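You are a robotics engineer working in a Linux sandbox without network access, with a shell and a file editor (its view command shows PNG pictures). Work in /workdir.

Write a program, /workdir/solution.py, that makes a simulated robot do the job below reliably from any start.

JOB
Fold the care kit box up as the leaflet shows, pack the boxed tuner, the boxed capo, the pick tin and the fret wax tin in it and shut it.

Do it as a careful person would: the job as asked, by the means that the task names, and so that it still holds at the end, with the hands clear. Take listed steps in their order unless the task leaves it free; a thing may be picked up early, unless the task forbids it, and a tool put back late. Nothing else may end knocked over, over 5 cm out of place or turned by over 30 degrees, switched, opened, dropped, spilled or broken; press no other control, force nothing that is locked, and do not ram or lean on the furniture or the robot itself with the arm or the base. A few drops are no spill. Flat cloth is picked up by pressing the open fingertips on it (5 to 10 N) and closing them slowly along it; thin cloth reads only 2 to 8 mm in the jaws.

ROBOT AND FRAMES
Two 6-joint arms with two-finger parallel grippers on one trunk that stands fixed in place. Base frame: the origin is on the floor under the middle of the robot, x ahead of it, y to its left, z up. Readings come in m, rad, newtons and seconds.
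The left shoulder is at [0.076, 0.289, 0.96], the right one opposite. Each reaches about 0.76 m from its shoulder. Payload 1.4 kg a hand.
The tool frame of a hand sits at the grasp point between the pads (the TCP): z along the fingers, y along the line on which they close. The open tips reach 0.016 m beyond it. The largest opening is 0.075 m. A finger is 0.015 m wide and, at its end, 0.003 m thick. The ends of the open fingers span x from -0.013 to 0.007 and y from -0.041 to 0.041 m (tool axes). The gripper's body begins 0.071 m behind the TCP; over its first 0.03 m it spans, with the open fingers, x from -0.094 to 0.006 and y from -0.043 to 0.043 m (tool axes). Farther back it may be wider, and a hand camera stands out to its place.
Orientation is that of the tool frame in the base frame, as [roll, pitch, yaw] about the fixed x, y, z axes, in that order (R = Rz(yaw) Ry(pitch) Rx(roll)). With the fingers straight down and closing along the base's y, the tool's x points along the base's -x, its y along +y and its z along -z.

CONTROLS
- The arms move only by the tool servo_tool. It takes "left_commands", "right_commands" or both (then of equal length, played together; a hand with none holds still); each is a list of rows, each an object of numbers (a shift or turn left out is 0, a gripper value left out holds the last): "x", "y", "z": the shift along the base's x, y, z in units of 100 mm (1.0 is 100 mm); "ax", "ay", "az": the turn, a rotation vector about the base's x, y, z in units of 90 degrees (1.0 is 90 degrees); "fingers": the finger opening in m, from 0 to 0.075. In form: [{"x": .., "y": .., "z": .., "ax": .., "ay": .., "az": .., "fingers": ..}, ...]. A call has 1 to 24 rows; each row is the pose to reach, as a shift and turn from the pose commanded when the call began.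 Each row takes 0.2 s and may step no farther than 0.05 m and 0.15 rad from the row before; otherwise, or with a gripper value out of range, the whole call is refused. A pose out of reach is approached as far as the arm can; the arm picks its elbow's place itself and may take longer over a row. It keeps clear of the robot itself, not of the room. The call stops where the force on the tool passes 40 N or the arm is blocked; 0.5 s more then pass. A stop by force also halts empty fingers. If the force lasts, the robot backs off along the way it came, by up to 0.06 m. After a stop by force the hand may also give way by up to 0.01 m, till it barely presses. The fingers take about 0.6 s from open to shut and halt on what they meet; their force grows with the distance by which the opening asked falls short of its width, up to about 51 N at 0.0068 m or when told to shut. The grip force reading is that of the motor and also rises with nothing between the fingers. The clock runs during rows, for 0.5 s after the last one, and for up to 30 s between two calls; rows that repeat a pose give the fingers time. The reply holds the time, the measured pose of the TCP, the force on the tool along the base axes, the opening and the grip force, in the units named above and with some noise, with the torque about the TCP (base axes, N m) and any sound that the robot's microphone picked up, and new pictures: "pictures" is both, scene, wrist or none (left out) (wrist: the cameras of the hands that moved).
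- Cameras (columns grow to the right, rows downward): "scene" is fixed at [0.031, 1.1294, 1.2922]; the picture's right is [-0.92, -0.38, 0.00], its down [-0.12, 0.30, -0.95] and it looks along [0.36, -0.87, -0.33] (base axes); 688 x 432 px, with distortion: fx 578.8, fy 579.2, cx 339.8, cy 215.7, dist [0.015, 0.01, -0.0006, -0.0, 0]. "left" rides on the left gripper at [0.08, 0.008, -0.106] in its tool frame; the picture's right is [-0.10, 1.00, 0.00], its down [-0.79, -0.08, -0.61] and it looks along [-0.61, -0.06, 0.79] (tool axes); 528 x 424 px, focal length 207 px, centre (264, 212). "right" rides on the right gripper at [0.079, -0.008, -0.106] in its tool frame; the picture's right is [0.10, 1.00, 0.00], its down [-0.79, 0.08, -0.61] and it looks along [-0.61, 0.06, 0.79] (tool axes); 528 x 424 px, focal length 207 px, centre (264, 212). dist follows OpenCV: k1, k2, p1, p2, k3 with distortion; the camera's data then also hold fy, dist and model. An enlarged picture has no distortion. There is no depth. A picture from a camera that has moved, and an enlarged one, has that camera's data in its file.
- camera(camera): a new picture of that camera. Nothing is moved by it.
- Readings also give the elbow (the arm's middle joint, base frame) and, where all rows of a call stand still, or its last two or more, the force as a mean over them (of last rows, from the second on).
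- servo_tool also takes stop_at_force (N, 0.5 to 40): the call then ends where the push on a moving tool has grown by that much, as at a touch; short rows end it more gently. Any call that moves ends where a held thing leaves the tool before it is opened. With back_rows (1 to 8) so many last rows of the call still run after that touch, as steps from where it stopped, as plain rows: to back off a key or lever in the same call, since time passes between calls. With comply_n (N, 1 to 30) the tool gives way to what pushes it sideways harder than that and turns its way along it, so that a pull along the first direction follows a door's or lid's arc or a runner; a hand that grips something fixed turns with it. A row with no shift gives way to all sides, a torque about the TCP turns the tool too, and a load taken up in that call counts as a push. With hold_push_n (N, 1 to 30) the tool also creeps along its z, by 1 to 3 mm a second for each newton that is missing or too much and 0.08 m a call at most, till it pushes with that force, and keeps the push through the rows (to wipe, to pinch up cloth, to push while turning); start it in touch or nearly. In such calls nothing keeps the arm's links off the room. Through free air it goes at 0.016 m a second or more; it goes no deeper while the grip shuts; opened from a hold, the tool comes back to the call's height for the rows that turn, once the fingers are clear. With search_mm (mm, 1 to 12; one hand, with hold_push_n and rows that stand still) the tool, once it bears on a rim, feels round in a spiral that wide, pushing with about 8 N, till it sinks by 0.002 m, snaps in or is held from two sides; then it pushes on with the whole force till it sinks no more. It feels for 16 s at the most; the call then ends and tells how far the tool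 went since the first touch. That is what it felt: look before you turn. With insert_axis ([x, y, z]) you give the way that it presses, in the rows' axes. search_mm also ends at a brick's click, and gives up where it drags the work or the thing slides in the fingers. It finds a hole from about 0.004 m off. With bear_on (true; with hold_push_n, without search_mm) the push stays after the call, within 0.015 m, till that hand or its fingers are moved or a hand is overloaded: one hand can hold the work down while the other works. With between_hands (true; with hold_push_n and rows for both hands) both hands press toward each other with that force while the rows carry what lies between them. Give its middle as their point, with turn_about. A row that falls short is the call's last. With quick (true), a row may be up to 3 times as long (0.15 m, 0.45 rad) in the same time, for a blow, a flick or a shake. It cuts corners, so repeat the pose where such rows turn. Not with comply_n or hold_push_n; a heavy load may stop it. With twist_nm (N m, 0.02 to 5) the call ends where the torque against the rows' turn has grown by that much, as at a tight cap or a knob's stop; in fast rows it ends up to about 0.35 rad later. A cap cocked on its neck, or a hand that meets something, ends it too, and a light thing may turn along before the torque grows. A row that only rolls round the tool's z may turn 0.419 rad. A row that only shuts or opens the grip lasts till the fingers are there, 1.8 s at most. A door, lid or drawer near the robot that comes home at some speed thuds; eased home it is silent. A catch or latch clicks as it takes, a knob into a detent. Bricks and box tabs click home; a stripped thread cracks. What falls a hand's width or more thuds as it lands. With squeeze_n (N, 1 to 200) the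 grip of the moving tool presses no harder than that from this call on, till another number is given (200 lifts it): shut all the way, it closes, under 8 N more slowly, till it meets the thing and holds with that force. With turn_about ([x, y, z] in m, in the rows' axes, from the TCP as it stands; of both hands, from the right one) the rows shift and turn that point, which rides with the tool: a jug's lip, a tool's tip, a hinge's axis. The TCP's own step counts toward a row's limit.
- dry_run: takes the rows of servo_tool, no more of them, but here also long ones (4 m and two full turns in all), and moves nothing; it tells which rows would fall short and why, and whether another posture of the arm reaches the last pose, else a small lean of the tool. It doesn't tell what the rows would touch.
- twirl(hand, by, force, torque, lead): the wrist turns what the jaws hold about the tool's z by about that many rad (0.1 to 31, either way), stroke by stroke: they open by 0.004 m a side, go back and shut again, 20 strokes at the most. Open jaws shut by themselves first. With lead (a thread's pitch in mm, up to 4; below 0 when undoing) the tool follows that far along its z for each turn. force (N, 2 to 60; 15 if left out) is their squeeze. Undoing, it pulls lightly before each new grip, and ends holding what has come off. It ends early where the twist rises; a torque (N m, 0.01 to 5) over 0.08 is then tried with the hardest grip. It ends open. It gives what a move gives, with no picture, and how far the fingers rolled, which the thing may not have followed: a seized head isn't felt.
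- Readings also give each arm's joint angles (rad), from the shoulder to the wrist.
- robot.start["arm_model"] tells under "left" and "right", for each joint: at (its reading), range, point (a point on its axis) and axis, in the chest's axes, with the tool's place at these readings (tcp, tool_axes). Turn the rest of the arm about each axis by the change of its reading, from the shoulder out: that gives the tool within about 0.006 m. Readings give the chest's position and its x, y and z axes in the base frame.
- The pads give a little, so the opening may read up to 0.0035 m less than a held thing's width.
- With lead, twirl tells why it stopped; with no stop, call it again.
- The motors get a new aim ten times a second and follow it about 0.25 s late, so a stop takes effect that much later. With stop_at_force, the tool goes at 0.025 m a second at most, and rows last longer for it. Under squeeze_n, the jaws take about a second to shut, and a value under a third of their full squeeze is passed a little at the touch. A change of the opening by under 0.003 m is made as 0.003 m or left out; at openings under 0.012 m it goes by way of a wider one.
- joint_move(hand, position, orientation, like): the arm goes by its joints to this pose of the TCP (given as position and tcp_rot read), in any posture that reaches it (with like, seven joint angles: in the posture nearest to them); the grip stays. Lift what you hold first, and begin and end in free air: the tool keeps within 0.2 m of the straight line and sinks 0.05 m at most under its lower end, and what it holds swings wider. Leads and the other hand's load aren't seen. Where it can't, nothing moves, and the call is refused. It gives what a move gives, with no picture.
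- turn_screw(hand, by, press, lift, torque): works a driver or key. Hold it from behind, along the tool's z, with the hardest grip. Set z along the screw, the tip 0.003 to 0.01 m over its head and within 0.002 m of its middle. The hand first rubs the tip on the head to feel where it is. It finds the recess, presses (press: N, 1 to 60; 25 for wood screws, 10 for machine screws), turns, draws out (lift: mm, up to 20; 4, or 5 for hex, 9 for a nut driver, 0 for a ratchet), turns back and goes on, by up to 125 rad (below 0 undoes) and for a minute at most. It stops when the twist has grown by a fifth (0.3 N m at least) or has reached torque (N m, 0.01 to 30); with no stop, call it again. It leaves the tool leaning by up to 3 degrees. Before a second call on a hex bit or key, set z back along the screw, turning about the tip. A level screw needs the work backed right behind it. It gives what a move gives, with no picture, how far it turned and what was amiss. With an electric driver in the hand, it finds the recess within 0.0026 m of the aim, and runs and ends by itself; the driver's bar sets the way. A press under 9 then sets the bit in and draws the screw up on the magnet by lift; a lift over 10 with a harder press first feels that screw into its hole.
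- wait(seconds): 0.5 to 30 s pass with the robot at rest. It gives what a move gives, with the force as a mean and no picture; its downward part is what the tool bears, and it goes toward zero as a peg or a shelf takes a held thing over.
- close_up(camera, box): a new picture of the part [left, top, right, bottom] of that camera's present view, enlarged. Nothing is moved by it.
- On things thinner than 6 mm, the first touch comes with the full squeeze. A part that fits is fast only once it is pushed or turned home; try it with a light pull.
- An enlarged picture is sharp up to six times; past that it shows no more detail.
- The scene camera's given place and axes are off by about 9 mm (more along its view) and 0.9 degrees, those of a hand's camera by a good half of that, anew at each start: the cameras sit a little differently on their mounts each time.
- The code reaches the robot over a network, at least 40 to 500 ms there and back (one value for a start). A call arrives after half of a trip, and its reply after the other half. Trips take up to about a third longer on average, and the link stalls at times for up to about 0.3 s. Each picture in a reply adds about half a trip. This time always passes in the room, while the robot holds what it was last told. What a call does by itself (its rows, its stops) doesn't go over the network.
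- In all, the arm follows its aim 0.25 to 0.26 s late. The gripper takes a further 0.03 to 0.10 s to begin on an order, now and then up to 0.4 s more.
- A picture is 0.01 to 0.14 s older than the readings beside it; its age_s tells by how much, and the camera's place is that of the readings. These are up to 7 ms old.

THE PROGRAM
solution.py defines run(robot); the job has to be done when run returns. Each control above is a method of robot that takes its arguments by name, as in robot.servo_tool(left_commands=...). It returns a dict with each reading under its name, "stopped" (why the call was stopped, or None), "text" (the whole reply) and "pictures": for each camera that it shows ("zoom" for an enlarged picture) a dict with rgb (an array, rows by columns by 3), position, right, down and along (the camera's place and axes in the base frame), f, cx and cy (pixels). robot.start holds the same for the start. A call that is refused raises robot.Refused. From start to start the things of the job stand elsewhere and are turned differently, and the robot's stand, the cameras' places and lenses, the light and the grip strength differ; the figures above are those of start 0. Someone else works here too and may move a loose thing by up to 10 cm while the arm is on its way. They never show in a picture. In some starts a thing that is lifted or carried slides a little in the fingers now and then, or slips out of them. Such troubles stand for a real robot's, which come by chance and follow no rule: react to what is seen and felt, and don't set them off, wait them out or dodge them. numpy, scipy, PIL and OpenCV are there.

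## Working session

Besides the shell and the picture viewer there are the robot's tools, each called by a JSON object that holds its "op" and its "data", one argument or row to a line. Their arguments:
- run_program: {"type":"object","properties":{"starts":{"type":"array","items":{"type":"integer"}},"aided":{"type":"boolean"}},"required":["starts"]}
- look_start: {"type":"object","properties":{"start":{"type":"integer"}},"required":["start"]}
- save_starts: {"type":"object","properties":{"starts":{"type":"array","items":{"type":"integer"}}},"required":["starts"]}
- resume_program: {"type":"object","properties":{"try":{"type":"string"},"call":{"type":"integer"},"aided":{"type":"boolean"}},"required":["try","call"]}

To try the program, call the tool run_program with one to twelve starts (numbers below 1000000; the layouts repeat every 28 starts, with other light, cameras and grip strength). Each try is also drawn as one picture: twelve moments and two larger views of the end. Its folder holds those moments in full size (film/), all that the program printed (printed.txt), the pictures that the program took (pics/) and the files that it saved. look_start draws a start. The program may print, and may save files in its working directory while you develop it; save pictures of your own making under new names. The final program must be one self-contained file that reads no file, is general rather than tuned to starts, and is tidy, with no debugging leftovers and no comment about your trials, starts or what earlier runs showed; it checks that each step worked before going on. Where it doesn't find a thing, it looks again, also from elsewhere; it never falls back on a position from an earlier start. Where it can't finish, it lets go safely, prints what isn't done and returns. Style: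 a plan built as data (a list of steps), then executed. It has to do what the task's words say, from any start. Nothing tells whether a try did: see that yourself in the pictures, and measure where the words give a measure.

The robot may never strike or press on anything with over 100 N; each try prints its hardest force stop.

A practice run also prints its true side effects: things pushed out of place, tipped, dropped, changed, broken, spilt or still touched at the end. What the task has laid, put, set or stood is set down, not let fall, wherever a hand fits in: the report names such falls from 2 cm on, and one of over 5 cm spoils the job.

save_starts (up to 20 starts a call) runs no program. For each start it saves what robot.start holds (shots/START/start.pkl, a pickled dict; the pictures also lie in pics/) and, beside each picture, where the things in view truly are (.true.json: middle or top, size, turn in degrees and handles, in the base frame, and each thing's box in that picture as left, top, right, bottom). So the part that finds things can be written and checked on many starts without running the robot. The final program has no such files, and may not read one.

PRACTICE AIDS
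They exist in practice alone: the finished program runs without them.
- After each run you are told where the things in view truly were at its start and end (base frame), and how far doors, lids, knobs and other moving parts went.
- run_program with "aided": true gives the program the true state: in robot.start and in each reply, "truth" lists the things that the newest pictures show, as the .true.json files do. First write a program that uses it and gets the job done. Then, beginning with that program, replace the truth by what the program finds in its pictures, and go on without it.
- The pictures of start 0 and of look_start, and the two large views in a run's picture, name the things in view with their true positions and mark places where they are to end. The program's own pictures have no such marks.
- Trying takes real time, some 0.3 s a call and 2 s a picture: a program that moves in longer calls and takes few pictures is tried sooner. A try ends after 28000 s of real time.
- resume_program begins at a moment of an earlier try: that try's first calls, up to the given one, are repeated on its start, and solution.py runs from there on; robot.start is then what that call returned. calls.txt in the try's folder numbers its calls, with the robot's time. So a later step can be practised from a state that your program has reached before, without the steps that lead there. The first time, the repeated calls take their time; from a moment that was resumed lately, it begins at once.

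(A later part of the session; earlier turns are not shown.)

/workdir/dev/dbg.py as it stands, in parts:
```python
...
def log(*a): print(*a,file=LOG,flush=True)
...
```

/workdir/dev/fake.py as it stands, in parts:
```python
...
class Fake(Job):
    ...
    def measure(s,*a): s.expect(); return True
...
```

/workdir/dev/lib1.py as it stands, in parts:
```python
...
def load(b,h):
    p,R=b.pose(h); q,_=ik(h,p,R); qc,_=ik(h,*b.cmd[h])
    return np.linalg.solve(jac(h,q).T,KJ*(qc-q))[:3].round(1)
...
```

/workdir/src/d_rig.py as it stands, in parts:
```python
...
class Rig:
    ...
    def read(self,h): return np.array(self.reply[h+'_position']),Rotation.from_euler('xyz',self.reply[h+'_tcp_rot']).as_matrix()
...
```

{"op": "run_program", "data": {
  "starts": [28,30,33,35,36,60],
  "aided": true
}}

```text
start 28: the program ran to its end; ended at 1826 s after 813 calls; force stops 0; side effects: none; picture: runs/114_start28/film.png
truly, at the start (base frame, m): care kit box middle [0.486, 0.025, 0.754], turned 180.0 degrees; boxed tuner middle [0.57, 0.332, 0.764], turned 77.0 degrees; care kit box inside top [0.486, 0.024, 0.756], turned 180.0 degrees; boxed capo middle [0.363, 0.245, 0.762], turned -86.0 degrees; pick tin middle [0.498, -0.367, 0.761], turned -17.0 degrees; fret wax tin middle [0.383, -0.44, 0.749], turned 115.0 degrees; care kit box right lid wing middle [0.385, -0.174, 0.754], turned to 0.0 degrees (shut 90.0, open 0.0); care kit box right back ear middle [0.375, -0.075, 0.754], turned to 0.0 degrees (shut 90.0, open 0.0); care kit box right front ear middle [0.376, 0.128, 0.754], turned to -0.0 degrees (shut 90.0, open 0.0); care kit box right side middle [0.375, 0.026, 0.754], turned to 0.0 degrees (shut 90.0, open 0.0); care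 kit box lid middle [0.486, -0.171, 0.754], turned to 0.0 degrees (shut 90.0, open 0.0); care kit box back wall middle [0.486, -0.075, 0.754], turned to -0.0 degrees (shut 90.0, open 0.0); care kit box lid flap middle [0.485, -0.262, 0.754], turned to 0.0 degrees (shut 90.0, open 0.0); packing board middle [0.486, -0.021, 0.746], turned -90.0 degrees; care kit box front wall middle [0.486, 0.126, 0.754], turned to -0.0 degrees (shut 90.0, open 0.0); care kit box wall top middle [0.486, 0.154, 0.754], turned to -0.0 degrees (shut 90.0, open 0.0)
truly, at the end (base frame, m): care kit box middle [0.413, 0.022, 0.754], turned 176.0 degrees; red plug middle [0.325, 0.613, 0.747], turned 13.0 degrees; red plug middle [0.365, 0.613, 0.747], turned 171.0 degrees; yellow plug middle [0.395, 0.613, 0.747], turned 119.0 degrees; yellow plug middle [0.435, 0.613, 0.747], turned 168.0 degrees; blue plug middle [0.465, 0.613, 0.747], turned 31.0 degrees; blue plug middle [0.505, 0.613, 0.747], turned 170.0 degrees; green plug middle [0.535, 0.613, 0.747], turned 130.0 degrees; care kit box right front ear middle [0.361, 0.1, 0.779], turned to 89.6 degrees (shut 90.0, open 0.0); care kit box wall top middle [0.418, 0.096, 0.803], turned to 78.8 degrees (shut 90.0, open 0.0); green plug middle [0.575, 0.613, 0.747], turned 166.0 degrees; care kit box front wall middle [0.418, 0.099, 0.779], turned to 89.5 degrees (shut 90.0, open 0.0); yellow lead middle [0.415, 0.718, 0.743]; care kit box inner wall middle [0.418, 0.092, 0.78], turned to 100.2 degrees (shut 90.0, open 0.0); care kit box lid flap middle [0.418, 0.087, 0.777], turned to 84.9 degrees (shut 90.0, open 0.0); blue lead middle [0.484, 0.717, 0.743]
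truly, parts that move: care kit box right lid wing turns from 90 (shut) to 0 (open) degrees: 0 at the start, 0 to 157 on the way, 92.3 at the end; care kit box right back ear turns from 90 (shut) to 0 (open) degrees: 0 at the start, -1.1 to 146.5 on the way, 89.8 at the end; care kit box right front ear turns from 90 (shut) to 0 (open) degrees: -0 at the start, -1.3 to 135.9 on the way, 89.6 at the end; care kit box right side turns from 90 (shut) to 0 (open) degrees: 0 at the start, 0 to 134.7 on the way, 89.6 at the end; care kit box lid turns from 90 (shut) to 0 (open) degrees: 0 at the start, -0.7 to 94.8 on the way, 94.8 at the end; care kit box back wall turns from 90 (shut) to 0 (open) degrees: -0 at the start, -0.6 to 90.5 on the way, 87.6 at the end; care kit box lid flap turns from 90 (shut) to 0 (open) degrees: 0 at the start, 0 to 110.5 on the way, 84.9 at the end; care kit box front wall turns from 90 (shut) to 0 (open) degrees: -0 at the start, -0.4 to 95.6 on the way, 89.5 at the end
steps 29 calls 811 1278s ['start the inner wall x2', 'start the near side x2', 'start the far side x2', 'roll the front wall over x3']

start 30: the program ran to its end; ended at 1323 s after 554 calls; force stops 0; side effects: none; picture: runs/114_start30/film.png
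truly, at the start (base frame, m): care kit box middle [0.434, -0.042, 0.754], turned -179.0 degrees; boxed tuner middle [0.517, 0.292, 0.764], turned -43.0 degrees; care kit box inside top [0.435, -0.044, 0.756], turned -179.0 degrees; boxed capo middle [0.418, 0.317, 0.758], turned -43.0 degrees; pick tin middle [0.567, -0.355, 0.761], turned 9.0 degrees; fret wax tin middle [0.496, -0.499, 0.755], turned 2.0 degrees; care kit box right front ear middle [0.323, 0.059, 0.754], turned to -0.0 degrees (shut 90.0, open 0.0); care kit box right back ear middle [0.325, -0.143, 0.754], turned to 0.0 degrees (shut 90.0, open 0.0); care kit box right lid wing middle [0.336, -0.242, 0.754], turned to 0.0 degrees (shut 90.0, open 0.0); care kit box right side middle [0.324, -0.043, 0.754], turned to 0.0 degrees (shut 90.0, open 0.0); care kit box front wall middle [0.434, 0.059, 0.754], turned to -0.0 degrees (shut 90.0, open 0.0); care kit box wall top middle [0.433, 0.086, 0.754], turned to 0.0 degrees (shut 90.0, open 0.0); care kit box inner wall middle [0.433, 0.113, 0.754], turned to 0.0 degrees (shut 90.0, open 0.0); care kit box back wall middle [0.435, -0.143, 0.754], turned to -0.0 degrees (shut 90.0, open 0.0); care kit box lid middle [0.436, -0.238, 0.754], turned to 0.0 degrees (shut 90.0, open 0.0); packing board middle [0.435, -0.089, 0.746], turned -89.0 degrees
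truly, at the end (base frame, m): care kit box middle [0.403, 0.045, 0.755], turned -176.0 degrees; boxed tuner middle [0.316, 0.36, 0.751], turned 0.0 degrees; care kit box inside top [0.404, 0.043, 0.756], turned -176.0 degrees; boxed capo middle [0.418, 0.321, 0.758], turned -43.0 degrees; pick tin middle [0.435, -0.432, 0.761], turned -111.0 degrees; fret wax tin middle [0.494, -0.505, 0.749], turned 6.0 degrees; yellow plug middle [0.345, 0.563, 0.747], turned 119.0 degrees; red plug middle [0.315, 0.563, 0.747], turned 171.0 degrees; yellow plug middle [0.385, 0.563, 0.747], turned 168.0 degrees; red plug middle [0.275, 0.563, 0.747], turned 13.0 degrees; blue plug middle [0.415, 0.563, 0.747], turned 31.0 degrees; blue plug middle [0.455, 0.563, 0.747], turned 170.0 degrees; care kit box lid flap middle [0.422, -0.242, 0.755], turned to 0.2 degrees (shut 90.0, open 0.0); green plug middle [0.485, 0.563, 0.747], turned 130.0 degrees; care kit box inner wall middle [0.397, 0.146, 0.821], turned to 52.9 degrees (shut 90.0, open 0.0); green plug middle [0.525, 0.563, 0.747], turned 166.0 degrees
truly, parts that move: care kit box right front ear turns from 90 (shut) to 0 (open) degrees: -0 at the start, -1.2 to 141 on the way, 83.4 at the end; care kit box right back ear turns from 90 (shut) to 0 (open) degrees: 0 at the start, -0.1 to 145.2 on the way, 85.4 at the end; care kit box right lid wing turns from 90 (shut) to 0 (open) degrees: 0 at the start, 0 to 0.3 on the way, 0.3 at the end; care kit box right side turns from 90 (shut) to 0 (open) degrees: 0 at the start, 0 to 133.2 on the way, 78.8 at the end; care kit box front wall turns from 90 (shut) to 0 (open) degrees: -0 at the start, -0.4 to 93.3 on the way, 53.4 at the end; care kit box wall top turns from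 90 (shut) to 0 (open) degrees: 0 at the start, 0 to 12.7 on the way, 2.1 at the end; care kit box inner wall turns from 90 (shut) to 0 (open) degrees: 0 at the start, 0 to 92.9 on the way, 52.9 at the end; care kit box back wall turns from 90 (shut) to 0 (open) degrees: -0 at the start, -0.5 to 0.4 on the way, -0 at the end
FAILED 14 roll the front wall over
steps 14 calls 552 921s ['start the inner wall x2', 'start the near side x2', 'start the far side x2', 'fold the far back ear in x2', 'roll the front wall over x6']

start 33: the program ran to its end; ended at 1666 s after 697 calls; force stops 0; side effects: none; picture: runs/114_start33/film.png
truly, at the start (base frame, m): care kit box middle [0.417, 0.104, 0.754], turned 174.0 degrees; boxed tuner middle [0.397, 0.391, 0.764], turned 69.0 degrees; care kit box inside top [0.416, 0.102, 0.756], turned 174.0 degrees; boxed capo middle [0.312, 0.437, 0.756], turned -149.0 degrees; pick tin middle [0.507, -0.235, 0.761], turned -177.0 degrees; fret wax tin middle [0.251, -0.259, 0.762], turned 22.0 degrees; care kit box right back ear middle [0.297, 0.015, 0.754], turned to 0.0 degrees (shut 90.0, open 0.0); care kit box right lid wing middle [0.297, -0.084, 0.754], turned to 0.0 degrees (shut 90.0, open 0.0); packing board middle [0.385, 0.018, 0.746], turned -89.0 degrees; care kit box right front ear middle [0.317, 0.217, 0.754], turned to -0.0 degrees (shut 90.0, open 0.0); care kit box right side middle [0.307, 0.115, 0.754], turned to 0.0 degrees (shut 90.0, open 0.0); care kit box back wall middle [0.407, 0.004, 0.754], turned to -0.0 degrees (shut 90.0, open 0.0); care kit box lid middle [0.397, -0.091, 0.754], turned to 0.0 degrees (shut 90.0, open 0.0); care kit box wall top middle [0.43, 0.231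, 0.754], turned to -0.0 degrees (shut 90.0, open 0.0); care kit box front wall middle [0.427, 0.204, 0.754], turned to -0.0 degrees (shut 90.0, open 0.0); care kit box inner wall middle [0.432, 0.258, 0.754], turned to 0.0 degrees (shut 90.0, open 0.0)
truly, at the end (base frame, m): care kit box inside top [0.4, 0.043, 0.756], turned 180.0 degrees; yellow plug middle [0.335, 0.663, 0.747], turned 168.0 degrees; blue plug middle [0.365, 0.663, 0.747], turned 31.0 degrees; yellow plug middle [0.295, 0.663, 0.747], turned 119.0 degrees; blue plug middle [0.405, 0.663, 0.747], turned 170.0 degrees; red plug middle [0.265, 0.663, 0.747], turned 171.0 degrees; green plug middle [0.435, 0.663, 0.747], turned 130.0 degrees; red plug middle [0.225, 0.663, 0.747], turned 13.0 degrees; care kit box wall top middle [0.4, 0.118, 0.803], turned to 84.4 degrees (shut 90.0, open 0.0); green plug middle [0.475, 0.663, 0.747], turned 166.0 degrees; care kit box front wall middle [0.4, 0.121, 0.779], turned to 89.4 degrees (shut 90.0, open 0.0); teal t-shirt middle [0.558, -0.63, 0.772], its own corners (two of the hem, then the upper outer ends) [[0.479, -0.635, 0.741], [0.551, -0.626, 0.741], [0.608, -0.729, 0.741], [0.503, -0.554, 0.741]], the middle of its top edge [0.642, -0.653, 0.745], 20% lying open; care kit box inner wall middle [0.4, 0.114, 0.78], turned to 94.7 degrees (shut 90.0, open 0.0); care kit box lid flap middle [0.4, 0.11, 0.777], turned to 85.1 degrees (shut 90.0, open 0.0); white plug middle [0.505, 0.671, 0.745], turned 121.0 degrees; white plug middle [0.545, 0.671, 0.745], turned 165.0 degrees
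truly, parts that move: care kit box right back ear turns from 90 (shut) to 0 (open) degrees: 0 at the start, -0.2 to 142.7 on the way, 89.6 at the end; care kit box right lid wing turns from 90 (shut) to 0 (open) degrees: 0 at the start, 0 to 161.7 on the way, 93.3 at the end; care kit box right front ear turns from 90 (shut) to 0 (open) degrees: -0 at the start, -1.4 to 140.7 on the way, 89.6 at the end; care kit box right side turns from 90 (shut) to 0 (open) degrees: 0 at the start, 0 to 134.2 on the way, 89.6 at the end; care kit box back wall turns from 90 (shut) to 0 (open) degrees: -0 at the start, -1.1 to 90.5 on the way, 87.5 at the end; care kit box lid turns from 90 (shut) to 0 (open) degrees: 0 at the start, -0.8 to 94.6 on the way, 94.6 at the end; care kit box wall top turns from 90 (shut) to 0 (open) degrees: -0 at the start, -0.8 to 86.7 on the way, 84.4 at the end; care kit box front wall turns from 90 (shut) to 0 (open) degrees: -0 at the start, -0.3 to 90.7 on the way, 89.4 at the end
steps 29 calls 695 1084s ['start the inner wall x2', 'start the far side x2']

start 35: the program ran to its end; ended at 1829 s after 702 calls; force stops 0; side effects: none; picture: runs/114_start35/film.png
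truly, at the start (base frame, m): care kit box middle [0.481, 0.061, 0.754], turned -180.0 degrees; boxed tuner middle [0.593, 0.363, 0.764], turned 142.0 degrees; care kit box inside top [0.481, 0.059, 0.756], turned -180.0 degrees; boxed capo middle [0.369, 0.361, 0.762], turned 16.0 degrees; pick tin middle [0.595, -0.301, 0.761], turned -121.0 degrees; fret wax tin middle [0.357, -0.326, 0.762], turned 81.0 degrees; care kit box right lid wing middle [0.383, -0.139, 0.754], turned to 0.0 degrees (shut 90.0, open 0.0); care kit box right back ear middle [0.372, -0.04, 0.754], turned to 0.0 degrees (shut 90.0, open 0.0); care kit box right front ear middle [0.37, 0.162, 0.754], turned to -0.0 degrees (shut 90.0, open 0.0); care kit box right side middle [0.371, 0.06, 0.754], turned to 0.0 degrees (shut 90.0, open 0.0); care kit box lid middle [0.483, -0.136, 0.754], turned to 0.0 degrees (shut 90.0, open 0.0); care kit box back wall middle [0.482, -0.04, 0.754], turned to -0.0 degrees (shut 90.0, open 0.0); care kit box lid flap middle [0.483, -0.227, 0.754], turned to 0.0 degrees (shut 90.0, open 0.0); care kit box front wall middle [0.481, 0.161, 0.754], turned to -0.0 degrees (shut 90.0, open 0.0); care kit box wall top middle [0.481, 0.189, 0.754], turned to -0.0 degrees (shut 90.0, open 0.0); care kit box inner wall middle [0.48, 0.216, 0.754], turned to 0.0 degrees (shut 90.0, open 0.0)
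truly, at the end (base frame, m): care kit box middle [0.406, 0.032, 0.754], turned 176.0 degrees; red plug middle [0.325, 0.663, 0.747], turned 13.0 degrees; red plug middle [0.365, 0.663, 0.747], turned 171.0 degrees; yellow plug middle [0.395, 0.663, 0.747], turned 119.0 degrees; yellow plug middle [0.435, 0.663, 0.747], turned 168.0 degrees; blue plug middle [0.465, 0.663, 0.747], turned 31.0 degrees; care kit box wall top middle [0.41, 0.105, 0.803], turned to 77.4 degrees (shut 90.0, open 0.0); care kit box right front ear middle [0.353, 0.108, 0.779], turned to 89.6 degrees (shut 90.0, open 0.0); blue plug middle [0.505, 0.663, 0.747], turned 170.0 degrees; care kit box front wall middle [0.41, 0.108, 0.779], turned to 89.6 degrees (shut 90.0, open 0.0); care kit box inner wall middle [0.41, 0.101, 0.78], turned to 101.6 degrees (shut 90.0, open 0.0); green plug middle [0.535, 0.663, 0.747], turned 130.0 degrees; care kit box lid flap middle [0.41, 0.097, 0.778], turned to 85.1 degrees (shut 90.0, open 0.0); green plug middle [0.575, 0.663, 0.747], turned 166.0 degrees; yellow lead middle [0.415, 0.768, 0.743]; care kit box back wall middle [0.401, -0.046, 0.779], turned to 87.5 degrees (shut 90.0, open 0.0)
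truly, parts that move: care kit box right lid wing turns from 90 (shut) to 0 (open) degrees: 0 at the start, 0 to 154.5 on the way, 89.5 at the end; care kit box right back ear turns from 90 (shut) to 0 (open) degrees: 0 at the start, -1.2 to 139.9 on the way, 89.4 at the end; care kit box right front ear turns from 90 (shut) to 0 (open) degrees: -0 at the start, -1.4 to 140.7 on the way, 89.6 at the end; care kit box right side turns from 90 (shut) to 0 (open) degrees: 0 at the start, 0 to 134.8 on the way, 89.6 at the end; care kit box lid turns from 90 (shut) to 0 (open) degrees: 0 at the start, -0.8 to 94.6 on the way, 94.6 at the end; care kit box back wall turns from 90 (shut) to 0 (open) degrees: -0 at the start, -1.4 to 90.5 on the way, 87.5 at the end; care kit box lid flap turns from 90 (shut) to 0 (open) degrees: 0 at the start, 0 to 113.8 on the way, 85.1 at the end; care kit box front wall turns from 90 (shut) to 0 (open) degrees: -0 at the start, -0.5 to 91.8 on the way, 89.6 at the end
steps 29 calls 700 1251s ['start the inner wall x2', 'start the near side x2']

start 36: the program ran to its end; ended at 2036 s after 784 calls; force stops 0; side effects: none; picture: runs/114_start36/film.png
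truly, at the start (base frame, m): care kit box middle [0.363, 0.07, 0.754], turned -180.0 degrees; boxed tuner middle [0.394, 0.38, 0.764], turned 10.0 degrees; care kit box inside top [0.363, 0.069, 0.756], turned -180.0 degrees; boxed capo middle [0.293, 0.299, 0.762], turned 104.0 degrees; pick tin middle [0.47, -0.313, 0.761], turned -131.0 degrees; fret wax tin middle [0.283, -0.338, 0.762], turned -48.0 degrees; care kit box right front ear middle [0.252, 0.172, 0.754], turned to -0.0 degrees (shut 90.0, open 0.0); care kit box lid middle [0.364, -0.126, 0.754], turned to 0.0 degrees (shut 90.0, open 0.0); care kit box back wall middle [0.364, -0.03, 0.754], turned to -0.0 degrees (shut 90.0, open 0.0); care kit box front wall middle [0.362, 0.171, 0.754], turned to -0.0 degrees (shut 90.0, open 0.0); care kit box right lid wing middle [0.264, -0.13, 0.754], turned to 0.0 degrees (shut 90.0, open 0.0); care kit box right side middle [0.252, 0.07, 0.754], turned to 0.0 degrees (shut 90.0, open 0.0); care kit box right back ear middle [0.253, -0.031, 0.754], turned to 0.0 degrees (shut 90.0, open 0.0); care kit box wall top middle [0.362, 0.199, 0.754], turned to -0.0 degrees (shut 90.0, open 0.0); care kit box inner wall middle [0.362, 0.225, 0.754], turned to 0.0 degrees (shut 90.0, open 0.0); packing board middle [0.363, 0.024, 0.746], turned -90.0 degrees
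truly, at the end (base frame, m): care kit box middle [0.26, 0.127, 0.754], turned -170.0 degrees; boxed tuner middle [0.217, 0.147, 0.767], turned 9.0 degrees; boxed capo middle [0.294, 0.161, 0.765], turned -171.0 degrees; pick tin middle [0.235, 0.086, 0.764], turned -48.0 degrees; fret wax tin middle [0.305, 0.095, 0.765], turned 94.0 degrees; care kit box wall top middle [0.248, 0.2, 0.803], turned to 79.9 degrees (shut 90.0, open 0.0); care kit box front wall middle [0.247, 0.203, 0.779], turned to 89.5 degrees (shut 90.0, open 0.0); care kit box inner wall middle [0.248, 0.196, 0.78], turned to 99.1 degrees (shut 90.0, open 0.0); care kit box left side middle [0.346, 0.142, 0.779], turned to 89.1 degrees (shut 90.0, open 0.0); teal t-shirt middle [0.558, -0.631, 0.772], its own corners (two of the hem, then the upper outer ends) [[0.479, -0.635, 0.741], [0.551, -0.627, 0.741], [0.607, -0.729, 0.741], [0.503, -0.554, 0.741]], the middle of its top edge [0.642, -0.653, 0.745], 20% lying open; care kit box left lid wing middle [0.358, 0.046, 0.86], turned to 88.4 degrees (shut 90.0, open 0.0); care kit box right side middle [0.175, 0.112, 0.779], turned to 89.1 degrees (shut 90.0, open 0.0); care kit box left back ear middle [0.333, 0.063, 0.779], turned to 85.0 degrees (shut 90.0, open 0.0); care kit box lid flap middle [0.28, 0.014, 0.948], turned to 6.4 degrees (shut 90.0, open 0.0); care kit box lid middle [0.28, 0.014, 0.857], turned to 48.8 degrees (shut 90.0, open 0.0); care kit box back wall middle [0.277, 0.034, 0.77], turned to 40.0 degrees (shut 90.0, open 0.0)
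truly, parts that move: care kit box right front ear turns from 90 (shut) to 0 (open) degrees: -0 at the start, -2.2 to 142.3 on the way, 89.6 at the end; care kit box lid turns from 90 (shut) to 0 (open) degrees: 0 at the start, -1.2 to 92.2 on the way, 48.8 at the end; care kit box back wall turns from 90 (shut) to 0 (open) degrees: -0 at the start, -2.6 to 90.5 on the way, 40 at the end; care kit box front wall turns from 90 (shut) to 0 (open) degrees: -0 at the start, -0.3 to 94.1 on the way, 89.5 at the end; care kit box right lid wing turns from 90 (shut) to 0 (open) degrees: 0 at the start, 0 to 149.4 on the way, 86.8 at the end; care kit box right side turns from 90 (shut) to 0 (open) degrees: 0 at the start, 0 to 135.4 on the way, 89.1 at the end; care kit box right back ear turns from 90 (shut) to 0 (open) degrees: 0 at the start, -2.1 to 141.4 on the way, 85 at the end; care kit box wall top turns from 90 (shut) to 0 (open) degrees: -0 at the start, -0 to 82.1 on the way, 79.9 at the end
steps 29 calls 783 1346s ['start the inner wall x2', 'start the near side x2', 'start the far side x2', 'fold the far back ear in x2', 'roll the front wall over x2', 'fold the far wing up x2']

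start 60: the program ran to its end; ended at 1887 s after 799 calls; force stops 1, the hardest at 87 N; side effects: none; picture: runs/114_start60/film.png
truly, at the start (base frame, m): care kit box middle [0.508, 0.005, 0.754], turned -179.0 degrees; boxed tuner middle [0.541, 0.225, 0.764], turned 91.0 degrees; care kit box inside top [0.508, 0.003, 0.756], turned -179.0 degrees; boxed capo middle [0.375, 0.206, 0.762], turned -156.0 degrees; pick tin middle [0.473, -0.445, 0.757], turned -27.0 degrees; fret wax tin middle [0.572, -0.45, 0.756], turned 114.0 degrees; care kit box right front ear middle [0.397, 0.106, 0.754], turned to -0.0 degrees (shut 90.0, open 0.0); care kit box right side middle [0.398, 0.004, 0.754], turned to 0.0 degrees (shut 90.0, open 0.0); care kit box front wall middle [0.507, 0.106, 0.754], turned to -0.0 degrees (shut 90.0, open 0.0); care kit box wall top middle [0.507, 0.133, 0.754], turned to 0.0 degrees (shut 90.0, open 0.0); care kit box inner wall middle [0.507, 0.16, 0.754], turned to 0.0 degrees (shut 90.0, open 0.0); care kit box right lid wing middle [0.41, -0.196, 0.754], turned to 0.0 degrees (shut 90.0, open 0.0); care kit box right back ear middle [0.399, -0.097, 0.754], turned to 0.0 degrees (shut 90.0, open 0.0); packing board middle [0.509, -0.042, 0.746], turned -89.0 degrees; care kit box lid middle [0.51, -0.192, 0.754], turned to 0.0 degrees (shut 90.0, open 0.0); care kit box lid flap middle [0.511, -0.282, 0.754], turned to 0.0 degrees (shut 90.0, open 0.0)
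truly, at the end (base frame, m): care kit box middle [0.405, 0.035, 0.754], turned 179.0 degrees; care kit box wall top middle [0.406, 0.108, 0.803], turned to 77.5 degrees (shut 90.0, open 0.0); care kit box right front ear middle [0.348, 0.109, 0.779], turned to 89.6 degrees (shut 90.0, open 0.0); care kit box front wall middle [0.406, 0.112, 0.779], turned to 89.6 degrees (shut 90.0, open 0.0); care kit box inner wall middle [0.406, 0.105, 0.78], turned to 101.4 degrees (shut 90.0, open 0.0); care kit box lid flap middle [0.406, 0.1, 0.779], turned to 85.6 degrees (shut 90.0, open 0.0); care kit box back wall middle [0.404, -0.043, 0.779], turned to 87.5 degrees (shut 90.0, open 0.0); care kit box right side middle [0.318, 0.036, 0.779], turned to 89.5 degrees (shut 90.0, open 0.0); care kit box right lid wing middle [0.323, 0.031, 0.782], turned to 89.6 degrees (shut 90.0, open 0.0); care kit box lid middle [0.405, 0.028, 0.8], turned to 94.1 degrees (shut 90.0, open 0.0); care kit box left side middle [0.492, 0.034, 0.779], turned to 89.5 degrees (shut 90.0, open 0.0)
truly, parts that move: care kit box right front ear turns from 90 (shut) to 0 (open) degrees: -0 at the start, -1.3 to 137.6 on the way, 89.6 at the end; care kit box right side turns from 90 (shut) to 0 (open) degrees: 0 at the start, 0 to 134.6 on the way, 89.5 at the end; care kit box front wall turns from 90 (shut) to 0 (open) degrees: -0 at the start, -1 to 90.9 on the way, 89.6 at the end; care kit box wall top turns from 90 (shut) to 0 (open) degrees: 0 at the start, -1.3 to 84.8 on the way, 77.5 at the end; care kit box inner wall turns from 90 (shut) to 0 (open) degrees: 0 at the start, 0 to 131.4 on the way, 101.4 at the end; care kit box right lid wing turns from 90 (shut) to 0 (open) degrees: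 0 at the start, 0 to 155.3 on the way, 89.6 at the end; care kit box right back ear turns from 90 (shut) to 0 (open) degrees: 0 at the start, -0.8 to 142.6 on the way, 89.4 at the end; care kit box lid turns from 90 (shut) to 0 (open) degrees: 0 at the start, -0.6 to 94.1 on the way, 94.1 at the end
start the near side: stopped in row 8 (left hand): the force on the tool passed its limit at 87 N (the readings are from after the stop); the commanded pose is now the measured one
steps 29 calls 797 1275s ['start the inner wall x3', 'start the near side x2', 'fold the far back ear in x2', 'fold the far wing up x2']
```

```bash
cd /workdir && ./sm 114 | cut -c1-2600
```

```text
== 114_start28 |0: . |1: s s s s |2: s s |3: . <slid [22, -3, 0] > [-2, -1, 0]> I=14/15 I=25/28 |4: N=10/12 N=21/23 |5: N=82/79 |6: . <slid [59, -5, 0] > [-3, -3, -1]> F=16/19 F=27/31 |7: F=70/73 |8: F=62/64,FF=84/83 |9: N=78/74,NF=82/80 |10: . <slid [-13, -2, 3] > [1, -1, 1]> F=63/64,FB=81/84 |11: N=75/74,NB=87/87 |12: [5,-2,0]F=72/73!@315 |13: N=82/80 |14: <f 356 l False want [-20.  45.  53.] is [-25.  49.  58.] [ 2.  2. 23.]> t[0.6,0.7,0.4] W=54/55,I=49/36!@369 t[-2.4,-4.1,0.0] t[1.6,2.0,-0.2] W=55/55,I=59/47 t[-0.4,-0.3,-0.1] t[0.5,3.2,-0.0] <>> 513 heard click, click> W=90/90,I=99/98 |15: . <slid [-48, 8, 0] > [-2, -1, 0]> NW=19/21 |16: NW=96/93 |17: . <slid [61, -3, 1] > [0, 1, 0]> FW=24/25 |18: FW=89/92 |19: LF=21/25 |20: LF=57/60 |21: B=17/20,L=3/-1 |22: B=41/44 |23: s s |24: s s |25: s s |26: s s |27: . s s s s |28: L=69/70,FB=83/90!@779 B=85/88,L=94/95,LF=79/85,FB=83/90!@811
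== 114_start30 |0: . |1: s s s s |2: s s s s |3: . <slid [24, -71, 0] > [-1, -6, -1]> I=16/16 I=27/30 |4: N=15/17 N=26/28 |5: N=82/78 |6: F=15/17 F=26/30 |7: F=71/74 |8: F=63/65,FF=83/84 |9: N=74/70,NF=86/83 |10: F=56/58,FB=65/66 F=59/62,FB=82/83 |11: N=75/73,NB=87/86 |12: F=71/74 |13: N=78/79 |14: t[1.1,-1.4,0.2] <f 371 l False want [-20.  44.  46.] is [-23.  50.  48.] [ 6.  0. 28.]> W=52/53,I=56/50 t[2.5,1.8,0.1] <f 405 l False want [-20.  44.  40.] is [-26.  50.  46.] [ 5. -3. 31.]> W=54/53,I=53/50 t[2.0,0.7,0.0] <f 440 l False want [-20.  44.  46.] is [-25.  51.  48.] [ 4. -1. 27.]> W=54/53,I=55/51 t[0.6,-0.6,0.2] <f 474 l False want [-20.  44.  46.] is [-22.  49.  50.] [ 6. -1. 27.]> W=54/53,I=55/51 t[1.6,2.1,0.3] <f 510 l False want [-20.  44.  46.] is [-24.  48.  49.] [ 2.  1. 27.]> W=54/53,I=55/51 t[1.6,1.7,-0.0] <f 546 l False want [-20.  44.  40.] is [-24.  49.  45.] [ 1. -1. 28.]> W=54/53,I=57/53
== 114_start33 |0: . |1: s(29 err 23) s s s |2: s s s s s s s |3: . <slid [21, 76, -7] > [1, 8, 0]> I=14/16 I=29/32 |4: N=18/19 |5: N=83/79 |6: F=11/22!@205 F=35/38 |7: [5,1,0]F=77/80!@250 |8: F=68/70,FF=86/85 |9: N=76/72,NF=83/83 |10: [5,1,0]F=66/68,FB=84/86!@299 |11: N=75/72,NB=84/84 |12: [5,-1,0]F=78/80!@328 |13: N=79/80 |14: t[-0.7,-3.8,-0.6] t[-0.7,1.0,-0.1] <>> 424 heard click, click> <f 424 l False want [37. 75. 50.] is [32. 72. 41.] [ -7. -12.  34.]> W=90/89,I=99/94 |15: NW=22/23 |16: NW=96/94 |17: [1,-5,0]FW=26/26!@495 |18: FW=84/88 |19: LF=24/26 |20: LF=54/56 |21: B=20/21,L=-1/-1 |22: <>> 585 the left forearm leant on something, up to 6 N> <>> 586 the left forearm leant on something, up to 5 N> <>> 587 the left forearm leant on something, up to 5 N> <>> 588 the left forearm leant on something, up to 6 N> <>> 589 the left forearm leant on something, up to 5 N>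 <>> 590 the left forearm leant on something, up to 5 N> <>> 591 the left forearm leant on something, up to 5 N> B=42/42 |23: s s |24: s s |25: s s |26: s s |27: . s s s s |28: L=69/68,NB=83/90!@667 B=81/88,L=96/95,LF=87/85,NB=83/90!@695
== 114_start35 |0: . |1: s s s s |2: s s s s |3: . <slid [22, 31, 1] > [-2, 2, 1]> I=16/16 I=27/31 |4: N=9/10 N=18/21 |5: N=83/80 |6: . <slid [52, 1, 1] > [-1, -6, -1]> F=18/20 |7: F=74/76 |8: F=66/66,FF=90/86 |9: N=76/75,NF=85/83 |10: F=64/65,FB=85/88 |11: N=75/73,NB=85/83 |12: F=75/76 |13: N=84/80 |14: t[2.6,-0.0,0.2] t[-0.3,3.7,0.2] <>> 383 heard click, click> <f 384 l False want [37. 76. 52.] is [38. 72. 44.] [ -7. -11.  31.]> W=90/89,I=99/96 |15: . <slid [-54, 3, -1] > [4, -2, 0]> NW=21/24 |16: NW=88/90 |17: . <slid [65, 5, 0] > [1, 3, 0]> FW=23/24 |18: FW=88/91 |19: LF=24/25 |20: LF=71/67 |21: B=18/20,L=2/-1 |22: B=42/44 |23: s s |24: s s |25: . <slid [12, -1, -5] > [-3, 2, -1]> s s |26: s s |27: . s s s s . s |28: L=71/69,NB=83/90!@669 B=85/88,L=94/95,LF=82/85,NB=83/89!@700
== 114_start36 |0: . |1: s s s s |2: s s s s s s |3: . <slid [-13, 41, 0] > [2, 8, 0]> I=16/17 I=42/41 |4: N=15/17 N=25/28 |5: N=83/80 |6: F=11/16 F=22/26 |7: [6,-1,0]F=76/80!@239 |8: [6,0,0]F=70/71,FF=91/89!@255 |9: N=77/73,NF=87/84 |10: [5,0,0]F=61/64,FB=70/67!@286 F=65/68,FB=84/85 |11: N=74/73,NB=84/84 |12: F=78/80 |13: N=79/80 |14: t[3.0,-3.8,-0.7] <f 379 l False want [-20.  44.  46.] is [-20.  41.  50.] [ 3. -1. 29.]> W=53/53,I=50/47 t[1.0,-0.6,-0.4] t[-0.4,2.3,0.1] <>> 462 heard click, click> W=90/90,I=99/98 |15: NW=23/25 |16: NW=88/87 |17: FW=18/18 |18: FW=83/87 FW=88/92 |19: [-1,-6,-1]LF=24/24!@606 |20: [-2,-5,-1]LF=56/57!@629 |21: B=18/20,L=1/-1 |22: B=43/44 |23: s s |24: s s |25: s s |26: s s |27: . s s s s |28: L=55/69,NB=84/90!@731 <f 746 l False want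 [ 0. 33. 97.] is [-11.  56.  89.] [ 1. 20.  6.]> <f 746 r False want [  0. -78.  38.] is [  0. -83.  36.] [ -0. -20.   2.]> <f 747 l False want [ 0. 33. 97.] is [-10.  50.  91.] [ 2. 21.  8.]> <f 747 r False want [  0. -78.  38.] is [ -1. -87.  33.] [  6. -22.   1.]> <f 748 l False want [-0. 38. 85.] is [-11.  45.  90.] [-3. 26. 14.]> <f 748 r False want [  0. -78.  38.] is [ -2. -90.  30.] [  4. -21.   1.]> <f 749 l False want [-0. 41. 73.] is [-9. 51. 72.] [-3. 25. 11.]> <f 749 r False want [  0. -78.  38.] is [ -2. -91.  30.] [  5. -21.   3.]> <f 752 l False want [ 0. 43. 67.] is [-5. 57. 60.] [-6. 18.  3.]> <f 752 r False want [  0. -78.  38.] is [ -4. -90.  29.] [ -1. -21.   0.]> <f 762 l False want [ 0. 44. 44.] is [-11.  63.  55.] [ 2. 12. 22.]> <f 762 r False want [  0. -78.  38.] is [  1. -85.  31.] [  1. -13.  -1.]> NOFIT [97,-102,-23]B=88/56,L=93/61,LF=87/8!@775 NOFIT [111,-91,-11]B=88/40,L=93/50,LF=87/7!@779 B=83/40,L=96/49,LF=87/6!@783
== 114_start60 |0: . |1: s s s s |2: s s s s |3: . <slid [21, -24, 0] > [0, -6, -1]> I=7/6 I=17/19 I=30/32 |4: <TROUBLE 133 Trouble('stopped in row 8 (left hand): the force on the tool passed its limit at 87 N (the reading> <>> 134 left hand out of reach, approached as far as the arm can row 5 (row 5: the arm can't take that pose fro> N=11/13 . <slid [70, -37, 1] > [5, -3, 1]> N=21/22 |5: N=83/79 |6: . <slid [93, -1, 1] > [8, -4, 0]> F=19/22 |7: F=78/80 |8: F=67/70,FF=84/83 |9: N=75/72,NF=80/81 |10: F=64/65,FB=63/66 F=72/70,FB=81/84 |11: N=76/73,NB=82/84 |12: F=80/81 |13: . <slid [15, 3, 1] > [-9, -2, 1]> N=83/80 |14: t[2.5,-2.0,-0.3] t[-0.6,3.3,-0.0] <>> 464 heard click, click> <f 464 l False want [37. 75. 50.] is [38. 72. 42.] [ -8. -14.  31.]> W=90/89,I=99/96 |15: . <slid [-89, 6, -1] > [2, -2, 0]> NW=21/22 |16: NW=92/90 |17: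 . <slid [87, 0, 1] > [5, 1, 0]> [0,-6,1]FW=25/26!@559 |18: FW=77/80 FW=90/93 |19: . <slid [12, -5, -5] > [-1, -2, 0]> [-2,-5,1]LF=23/25!@643 |20: [-1,-5,1]LF=62/64!@666 |21: B=19/20,L=-1/-1 |22: B=44/43 |23: s s |24: s s |25: s s |26: s s |27: . s s s s |28: L=72/70,NB=82/90!@767 B=84/88,L=95/94,LF=82/86,NB=82/89!@797
```

```bash
cd /workdir && awk '/^4 start/,/^5 fold/' runs/114_start60/log.txt | cut -c1-220 | head -40; echo; awk '/^28 shut/,0' runs/114_start36/log.txt | grep -v "^    #f" | cut -c1-200
```

```text
4 start the near side call 122 173s
    # 123 servo l13 [373, 40, 833] F[4, -4, 0] o75  
    # 124 servo l2 [374, 40, 834] F[3, -2, -1] o75  
  124 confirm [0.3, -1.7, 0.1] [0, -1, 1]
    # 125 servo l6 [374, 39, 787] F[-1, 0, 1] o75  
    # 126 servo l2 [376, 39, 785] F[-4, 3, 2] o75  
  126 confirm [0.4, -1.0, -0.1] [0, -2, 1]
    # 127 servo l2 [376, 38, 780] F[-1, 1, 2] o75  
    # 128 servo l2 [376, 38, 779] F[-4, 4, 1] o75  
    # 129 servo l6 [374, 37, 772] F[0, 0, 18] o74  
    # 130 servo l3 [372, 38, 770] F[3, -1, 25] o74  
    # 131 servo l2 [371, 38, 770] F[5, -4, 28] o74  
    # 132 servo l4 [374, 39, 769] F[1, -2, 28] o67  
    # 133 servo l14 [484, -9, 776] F[20, -11, -1] o62 stopped in row 8 (left hand): the force on the tool passed its limit at 87 N (the readings are from after the stop); the commanded pose is now the measured one 
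  TROUBLE 133 Trouble('stopped in row 8 (left hand): the force on the tool passed its limit at 87 N (the readings are from after the stop); the commanded pose is now the measured one')
    # 134 servo l10 [484, -5, 816] F[0, 0, -2] o72  
  >> 134 left hand out of reach, approached as far as the arm can row 5 (row 5: the arm can't take that pose from this posture; short by 0.008 m and 0.0 rad)
    # 135 servo l2 [484, -4, 816] F[-2, 0, -3] o54  
    # 136 joint  
    # 137 servo l20 [561, 448, 909] F[-5, -2, -3] o74 stopped in row 20 (left hand): the arm was blocked; the commanded pose is now the measured one 
    # 138 servo l2 [560, 448, 910] F[-2, -1, -1] o74  
    # 139 joint  
    # 140 servo l13 [561, 449, 912] F[-2, -1, -1] o74 stopped in row 13 (left hand): the arm was blocked; the commanded pose is now the measured one 
    # 141 joint  
    # 142 servo l19 [327, 2, 864] F[-2, 3, 1] o74  
    # 143 servo l2 [327, 2, 864] F[-2, 3, 1] o74  
    # 144 servo l13 [374, 50, 861] F[-3, 1, 1] o74  
    # 145 servo l2 [373, 50, 861] F[-2, 1, 1] o74  
  145 measure True [-1, -2, 1] N=11/13 [559.0, -5.0, 2.0] 
    # 146 servo l22 [552, 10, 840] F[-7, 2, 1] o0  
    # 147 servo l2 [552, 10, 840] F[0, -1, 0] o0  
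  147 confirm [1.6, 2.6, 0.3] [1, 1, 1]
    # 148 servo r2 [335, -426, 950] F[0, -1, 0] o75  
    # 149 joint  
    # 150 servo r24 [559, -207, 813] F[-7, -1, 0] o0  
    # 151 servo r4 [565, -200, 789] F[-1, -1, 2] o0  
    # 152 servo l6 [549, 11, 800] F[0, 0, 2] o0  
    # 153 servo l14 [478, 49, 782] F[6, -1, 8] o0 r14 [494, -166, 774] F[7, -4, 12] o0  
    # 154 servo l2 [478, 50, 782] F[5, -2, 8] o0 r2 [494, -166, 774] F[6, -4, 12] o0  
    # 155 servo l2 [475, 51, 782] F[2, 0, 8] o0 r2 [491, -164, 774] F[2, -4, 10] o0  

28 shut the lid call 721 1224s
    # 722 servo l18 [370, 152, 830] F[0, 0, -2] o0  
    # 723 servo l2 [374, 152, 832] F[1, -1, 0] o0  
  723 confirm [-0.5, 1.7, 0.5] [3, -1, 0]
    # 724 servo l4 [370, 130, 796] F[0, 1, 2] o0  
    # 725 servo r13 [379, -223, 953] F[-5, 1, -1] o0  
    # 726 servo r24 [367, -16, 902] F[-3, -4, 0] o0  
    # 727 servo r7 [366, 11, 847] F[-1, -1, 4] o0  
    # 728 servo l2 [370, 131, 794] F[2, 0, 0] o0 r2 [367, 13, 843] F[1, 0, 3] o0  
    # 729 servo l2 [371, 131, 793] F[-4, 0, 2] o0 r2 [367, 13, 842] F[-2, 0, 3] o0  
    # 730 servo l2 [370, 132, 792] F[-1, 1, 2] o0 r2 [369, 15, 842] F[-2, -2, 2] o0  
    # 731 servo l8 [368, 163, 874] F[0, 0, -2] o65  
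  731 measure True [1, -1, 0] L=55/69 NB=84/90 [374.0, 39.0, 2.0] WRONG
    # 732 servo l8 [366, 115, 857] F[-3, 2, 0] o65  
    # 733 servo r12 [368, -55, 806] F[-4, -2, 2] o0  
    # 734 servo r2 [369, -50, 807] F[-3, -1, 1] o0  
    # 735 servo l3 [368, 85, 880] F[0, 6, 16] o49 r3 [370, -57, 803] F[-4, -8, 1] o0  
    # 736 servo l2 [366, 91, 872] F[2, 5, 15] o51 r2 [370, -57, 802] F[1, -7, 1] o0  
    # 737 servo l2 [365, 103, 863] F[2, 7, 10] o54 r2 [370, -53, 803] F[1, -6, 1] o0  
    # 738 servo l2 [358, 123, 857] F[-1, 2, 2] o41 r2 [369, -51, 804] F[1, -2, 1] o0 stopped in row 1 (left hand): the held thing left the tool; the commanded pose is now the measured one 
    # 739 servo l2 [358, 124, 856] F[1, 6, 1] o41 r2 [370, -48, 805] F[3, -6, -2] o0  
    # 740 servo l3 [357, 125, 858] F[5, 6, 2] o38 r3 [373, -47, 806] F[-2, -8, 0] o0  
    # 741 servo l2 [359, 123, 861] F[0, 8, 3] o38 r2 [374, -47, 807] F[-2, -9, 0] o0  
    # 742 servo l2 [362, 121, 862] F[1, 8, 4] o38 r2 [374, -49, 807] F[-1, -8, 0] o0  
    # 743 servo l2 [362, 120, 862] F[1, 10, 3] o38 r2 [373, -50, 807] F[4, -11, -2] o0  
    # 744 servo l3 [363, 120, 855] F[2, 15, 5] o35 r3 [372, -50, 807] F[3, -14, 0] o0  
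    # 745 servo l2 [363, 119, 856] F[1, 18, 6] o35 r2 [371, -50, 807] F[6, -16, 3] o0  
    # 746 servo l2 [362, 117, 858] F[1, 20, 6] o35 r2 [371, -51, 807] F[0, -20, 2] o0  
   f 746 l False want [ 0. 33. 97.] is [-11.  56.  89.] [ 1. 20.  6.]
   f 746 r False want [  0. -78.  38.] is [  0. -83.  36.] [ -0. -20.   2.]
    # 747 servo l2 [364, 110, 859] F[2, 21, 8] o33 r2 [370, -54, 804] F[6, -22, 1] o0  
   f 747 l False want [ 0. 33. 97.] is [-10.  50.  91.] [ 2. 21.  8.]
   f 747 r False want [  0. -78.  38.] is [ -1. -87.  33.] [  6. -22.   1.]
    # 748 servo l2 [364, 106, 853] F[-3, 26, 14] o33 r2 [370, -57, 801] F[4, -21, 1] o0  
   f 748 l False want [-0. 38. 85.] is [-11.  45.  90.] [-3. 26. 14.]
   f 748 r False want [  0. -78.  38.] is [ -2. -90.  30.] [  4. -21.   1.]
    # 749 servo l2 [366, 112, 836] F[-3, 25, 11] o33 r2 [370, -57, 801] F[5, -21, 3] o0  
   f 749 l False want [-0. 41. 73.] is [-9. 51. 72.] [-3. 25. 11.]
   f 749 r False want [  0. -78.  38.] is [ -2. -91.  30.] [  5. -21.   3.]
    # 750 servo l4 [369, 114, 831] F[-6, 15, 1] o33 r4 [370, -60, 800] F[0, -15, 1] o0  
    # 751 servo l2 [367, 117, 831] F[-1, 16, 2] o33 r2 [368, -57, 801] F[1, -20, 0] o0  
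    # 752 servo l2 [366, 117, 829] F[-6, 18, 3] o33 r2 [368, -57, 801] F[-1, -21, 0] o0  
   f 752 l False want [ 0. 43. 67.] is [-5. 57. 60.] [-6. 18.  3.]
   f 752 r False want [  0. -78.  38.] is [ -4. -90.  29.] [ -1. -21.   0.]
    # 753 servo l4 [362, 119, 830] F[-6, 18, 2] o32 r4 [368, -55, 801] F[-2, -15, 0] o0  
    # 754 servo l2 [361, 120, 830] F[-3, 16, 1] o32 r2 [369, -54, 801] F[2, -15, 0] o0  
    # 755 servo l2 [362, 119, 831] F[-6, 17, 1] o32 r2 [369, -55, 801] F[2, -14, -1] o0  
    # 756 servo l2 [362, 119, 831] F[0, 14, 1] o32 r2 [371, -56, 801] F[-2, -14, -2] o0  
    # 757 servo l3 [365, 116, 834] F[-6, 17, 2] o32 r3 [370, -55, 802] F[3, -14, -4] o0  
    # 758 servo l2 [362, 118, 835] F[3, 14, 5] o32 r2 [374, -53, 803] F[-5, -15, -1] o0  
    # 759 servo l2 [361, 119, 834] F[0, 14, 6] o32 r2 [374, -53, 803] F[1, -13, 1] o0  
    # 760 servo l2 [361, 119, 834] F[0, 13, 6] o32 r2 [374, -53, 803] F[-4, -14, -1] o0  
    # 761 servo l2 [360, 119, 833] F[-2, 15, 13] o32 r2 [374, -53, 802] F[1, -11, 0] o0  
    # 762 servo l2 [360, 119, 833] F[2, 12, 22] o32 r2 [374, -53, 802] F[1, -13, -1] o0  
   f 762 l False want [ 0. 44. 44.] is [-11.  63.  55.] [ 2. 12. 22.]
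   f 762 r False want [  0. -78.  38.] is [  1. -85.  31.] [  1. -13.  -1.]
    # 763 wait  
    # 764 servo r7 [372, -77, 868] F[0, 1, -4] o0  
    # 765 servo l8 [369, 100, 868] F[1, 0, -3] o31  
    # 766 servo r2 [372, -76, 869] F[1, 0, -2] o0  
    # 767 joint  
    # 768 servo r15 [342, -420, 947] F[0, 0, -2] o75  
    # 769 servo l2 [369, 101, 869] F[-1, 0, -2] o31  
    # 770 joint  
    # 771 servo l16 [346, 412, 951] F[4, 2, 0] o75  
    # 772 servo r22 [322, 40, 877] F[0, -2, 4] o75  
    # 773 servo r2 [321, 39, 876] F[1, -1, 4] o75  
    # 774 servo r24 [372, 33, 890] F[-5, -5, -2] o75  
    # 775 servo r2 [372, 33, 890] F[-4, -6, -1] o75  
  775 measure False [97, -102, -23] B=88/56 L=93/61 LF=87/8 [374.0, 39.0, 2.0] WRONG
    # 776 servo r24 [335, -421, 950] F[4, -1, 1] o75  
    # 777 servo r3 [335, -421, 950] F[4, -3, 1] o75  
    # 778 servo l23 [370, 46, 891] F[-5, 4, -1] o75  
    # 779 servo l2 [370, 46, 891] F[-4, 3, 0] o75  
  779 measure False [111, -91, -11] B=88/40 L=93/50 LF=87/7 [374.0, 39.0, 2.0] WRONG
    # 780 servo l10 [294, 48, 970] F[3, -3, 1] o75  
    # 781 servo l2 [294, 48, 970] F[2, -2, 1] o75  
    # 782 servo l16 [306, 118, 960] F[3, -2, 2] o75  
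    # 783 servo l2 [307, 118, 960] F[2, -2, 1] o75  
  783 measure True [0, 2, -1] B=83/40 L=96/49 LF=87/6 [261.0, 130.0, 10.0] WRONG
    # 784 servo l15 [347, 410, 951] F[-3, -1, -1] o75  
```

```bash
cd /workdir && cat > dev/tuckstat.py <<'P'
import sys,glob,re,pickle
for d in sorted(glob.glob('/workdir/runs/*')):
    try: L=open(d+'/log.txt').read()
    except: continue
    if int(d.split('/')[-1][:3])<98 or '\n13 stand' not in L or '\n14 roll' not in L: continue
    part=L.split('\n14 roll')[1].split('\n15 ')[0]; n=int(part.split('call ')[1].split()[0])
    ks=[f for f in sorted(glob.glob(d+'/keep_*measure.pkl')) if int(f.split('keep_')[1][:3])<=n]; T=pickle.load(open(ks[-1],'rb'))['T']
    blocks=re.findall(r'f (\d+) l False\s+want \[-20\.(.*?)\] is (\[.*?\]) (\[.*?\])',part)
    print(d.split('/')[-1],*[f"{m}={T[m]['now']:.0f}" for m in('F','N','FF','NF','I')],'tries',len(re.findall(r'measure (True|False)',part)),[' '.join(' '.join(b[1:]).split()) for b in blocks[:1]])
P
python3 dev/tuckstat.py
```

```text
099_start11 F=80 N=81 FF=85 NF=83 I=23 tries 1 []
099_start12 F=80 N=80 FF=83 NF=81 I=27 tries 1 []
099_start3 F=80 N=80 FF=82 NF=84 I=30 tries 1 []
099_start6 F=80 N=79 FF=84 NF=81 I=30 tries 1 []
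099_start9 F=80 N=79 FF=86 NF=82 I=25 tries 1 []
100_start0 F=80 N=80 FF=84 NF=80 I=29 tries 1 []
100_start13 F=79 N=80 FF=84 NF=84 I=30 tries 7 ['48. 38. [-20. 52. 44.] [ 3. -1. 28.]']
100_start2 F=84 N=80 FF=81 NF=84 I=26 tries 8 ['48. 38. [-25. 53. 40.] [ 3. -3. 28.]']
100_start35 F=81 N=80 FF=88 NF=84 I=42 tries 1 []
100_start5 F=74 N=79 FF=84 NF=82 I=32 tries 7 ['51. 42. [-23. 59. 46.] [ 3. -1. 29.]']
100_start8 F=79 N=80 FF=85 NF=85 I=31 tries 1 []
111_start29 F=80 N=80 FF=85 NF=83 I=30 tries 1 []
111_start31 F=80 N=80 FF=83 NF=83 I=21 tries 1 []
111_start32 F=80 N=80 FF=84 NF=82 I=27 tries 1 []
111_start34 F=80 N=75 FF=85 NF=84 I=31 tries 1 []
111_start37 F=78 N=80 FF=85 NF=83 I=30 tries 2 ['44. 46. [-23. 52. 52.] [ 6. 4. 26.]']
111_start39 F=80 N=80 FF=84 NF=82 I=28 tries 1 []
114_start28 F=73 N=80 FF=83 NF=80 I=28 tries 3 ['45. 53. [-25. 49. 58.] [ 2. 2. 23.]']
114_start30 F=74 N=79 FF=84 NF=83 I=29 tries 6 ['44. 46. [-23. 50. 48.] [ 6. 0. 28.]']
114_start33 F=80 N=80 FF=85 NF=83 I=32 tries 1 []
114_start35 F=76 N=80 FF=86 NF=83 I=30 tries 1 []
114_start36 F=80 N=80 FF=89 NF=84 I=40 tries 2 ['44. 46. [-20. 41. 50.] [ 3. -1. 29.]']
114_start60 F=80 N=80 FF=82 NF=81 I=31 tries 1 []
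```

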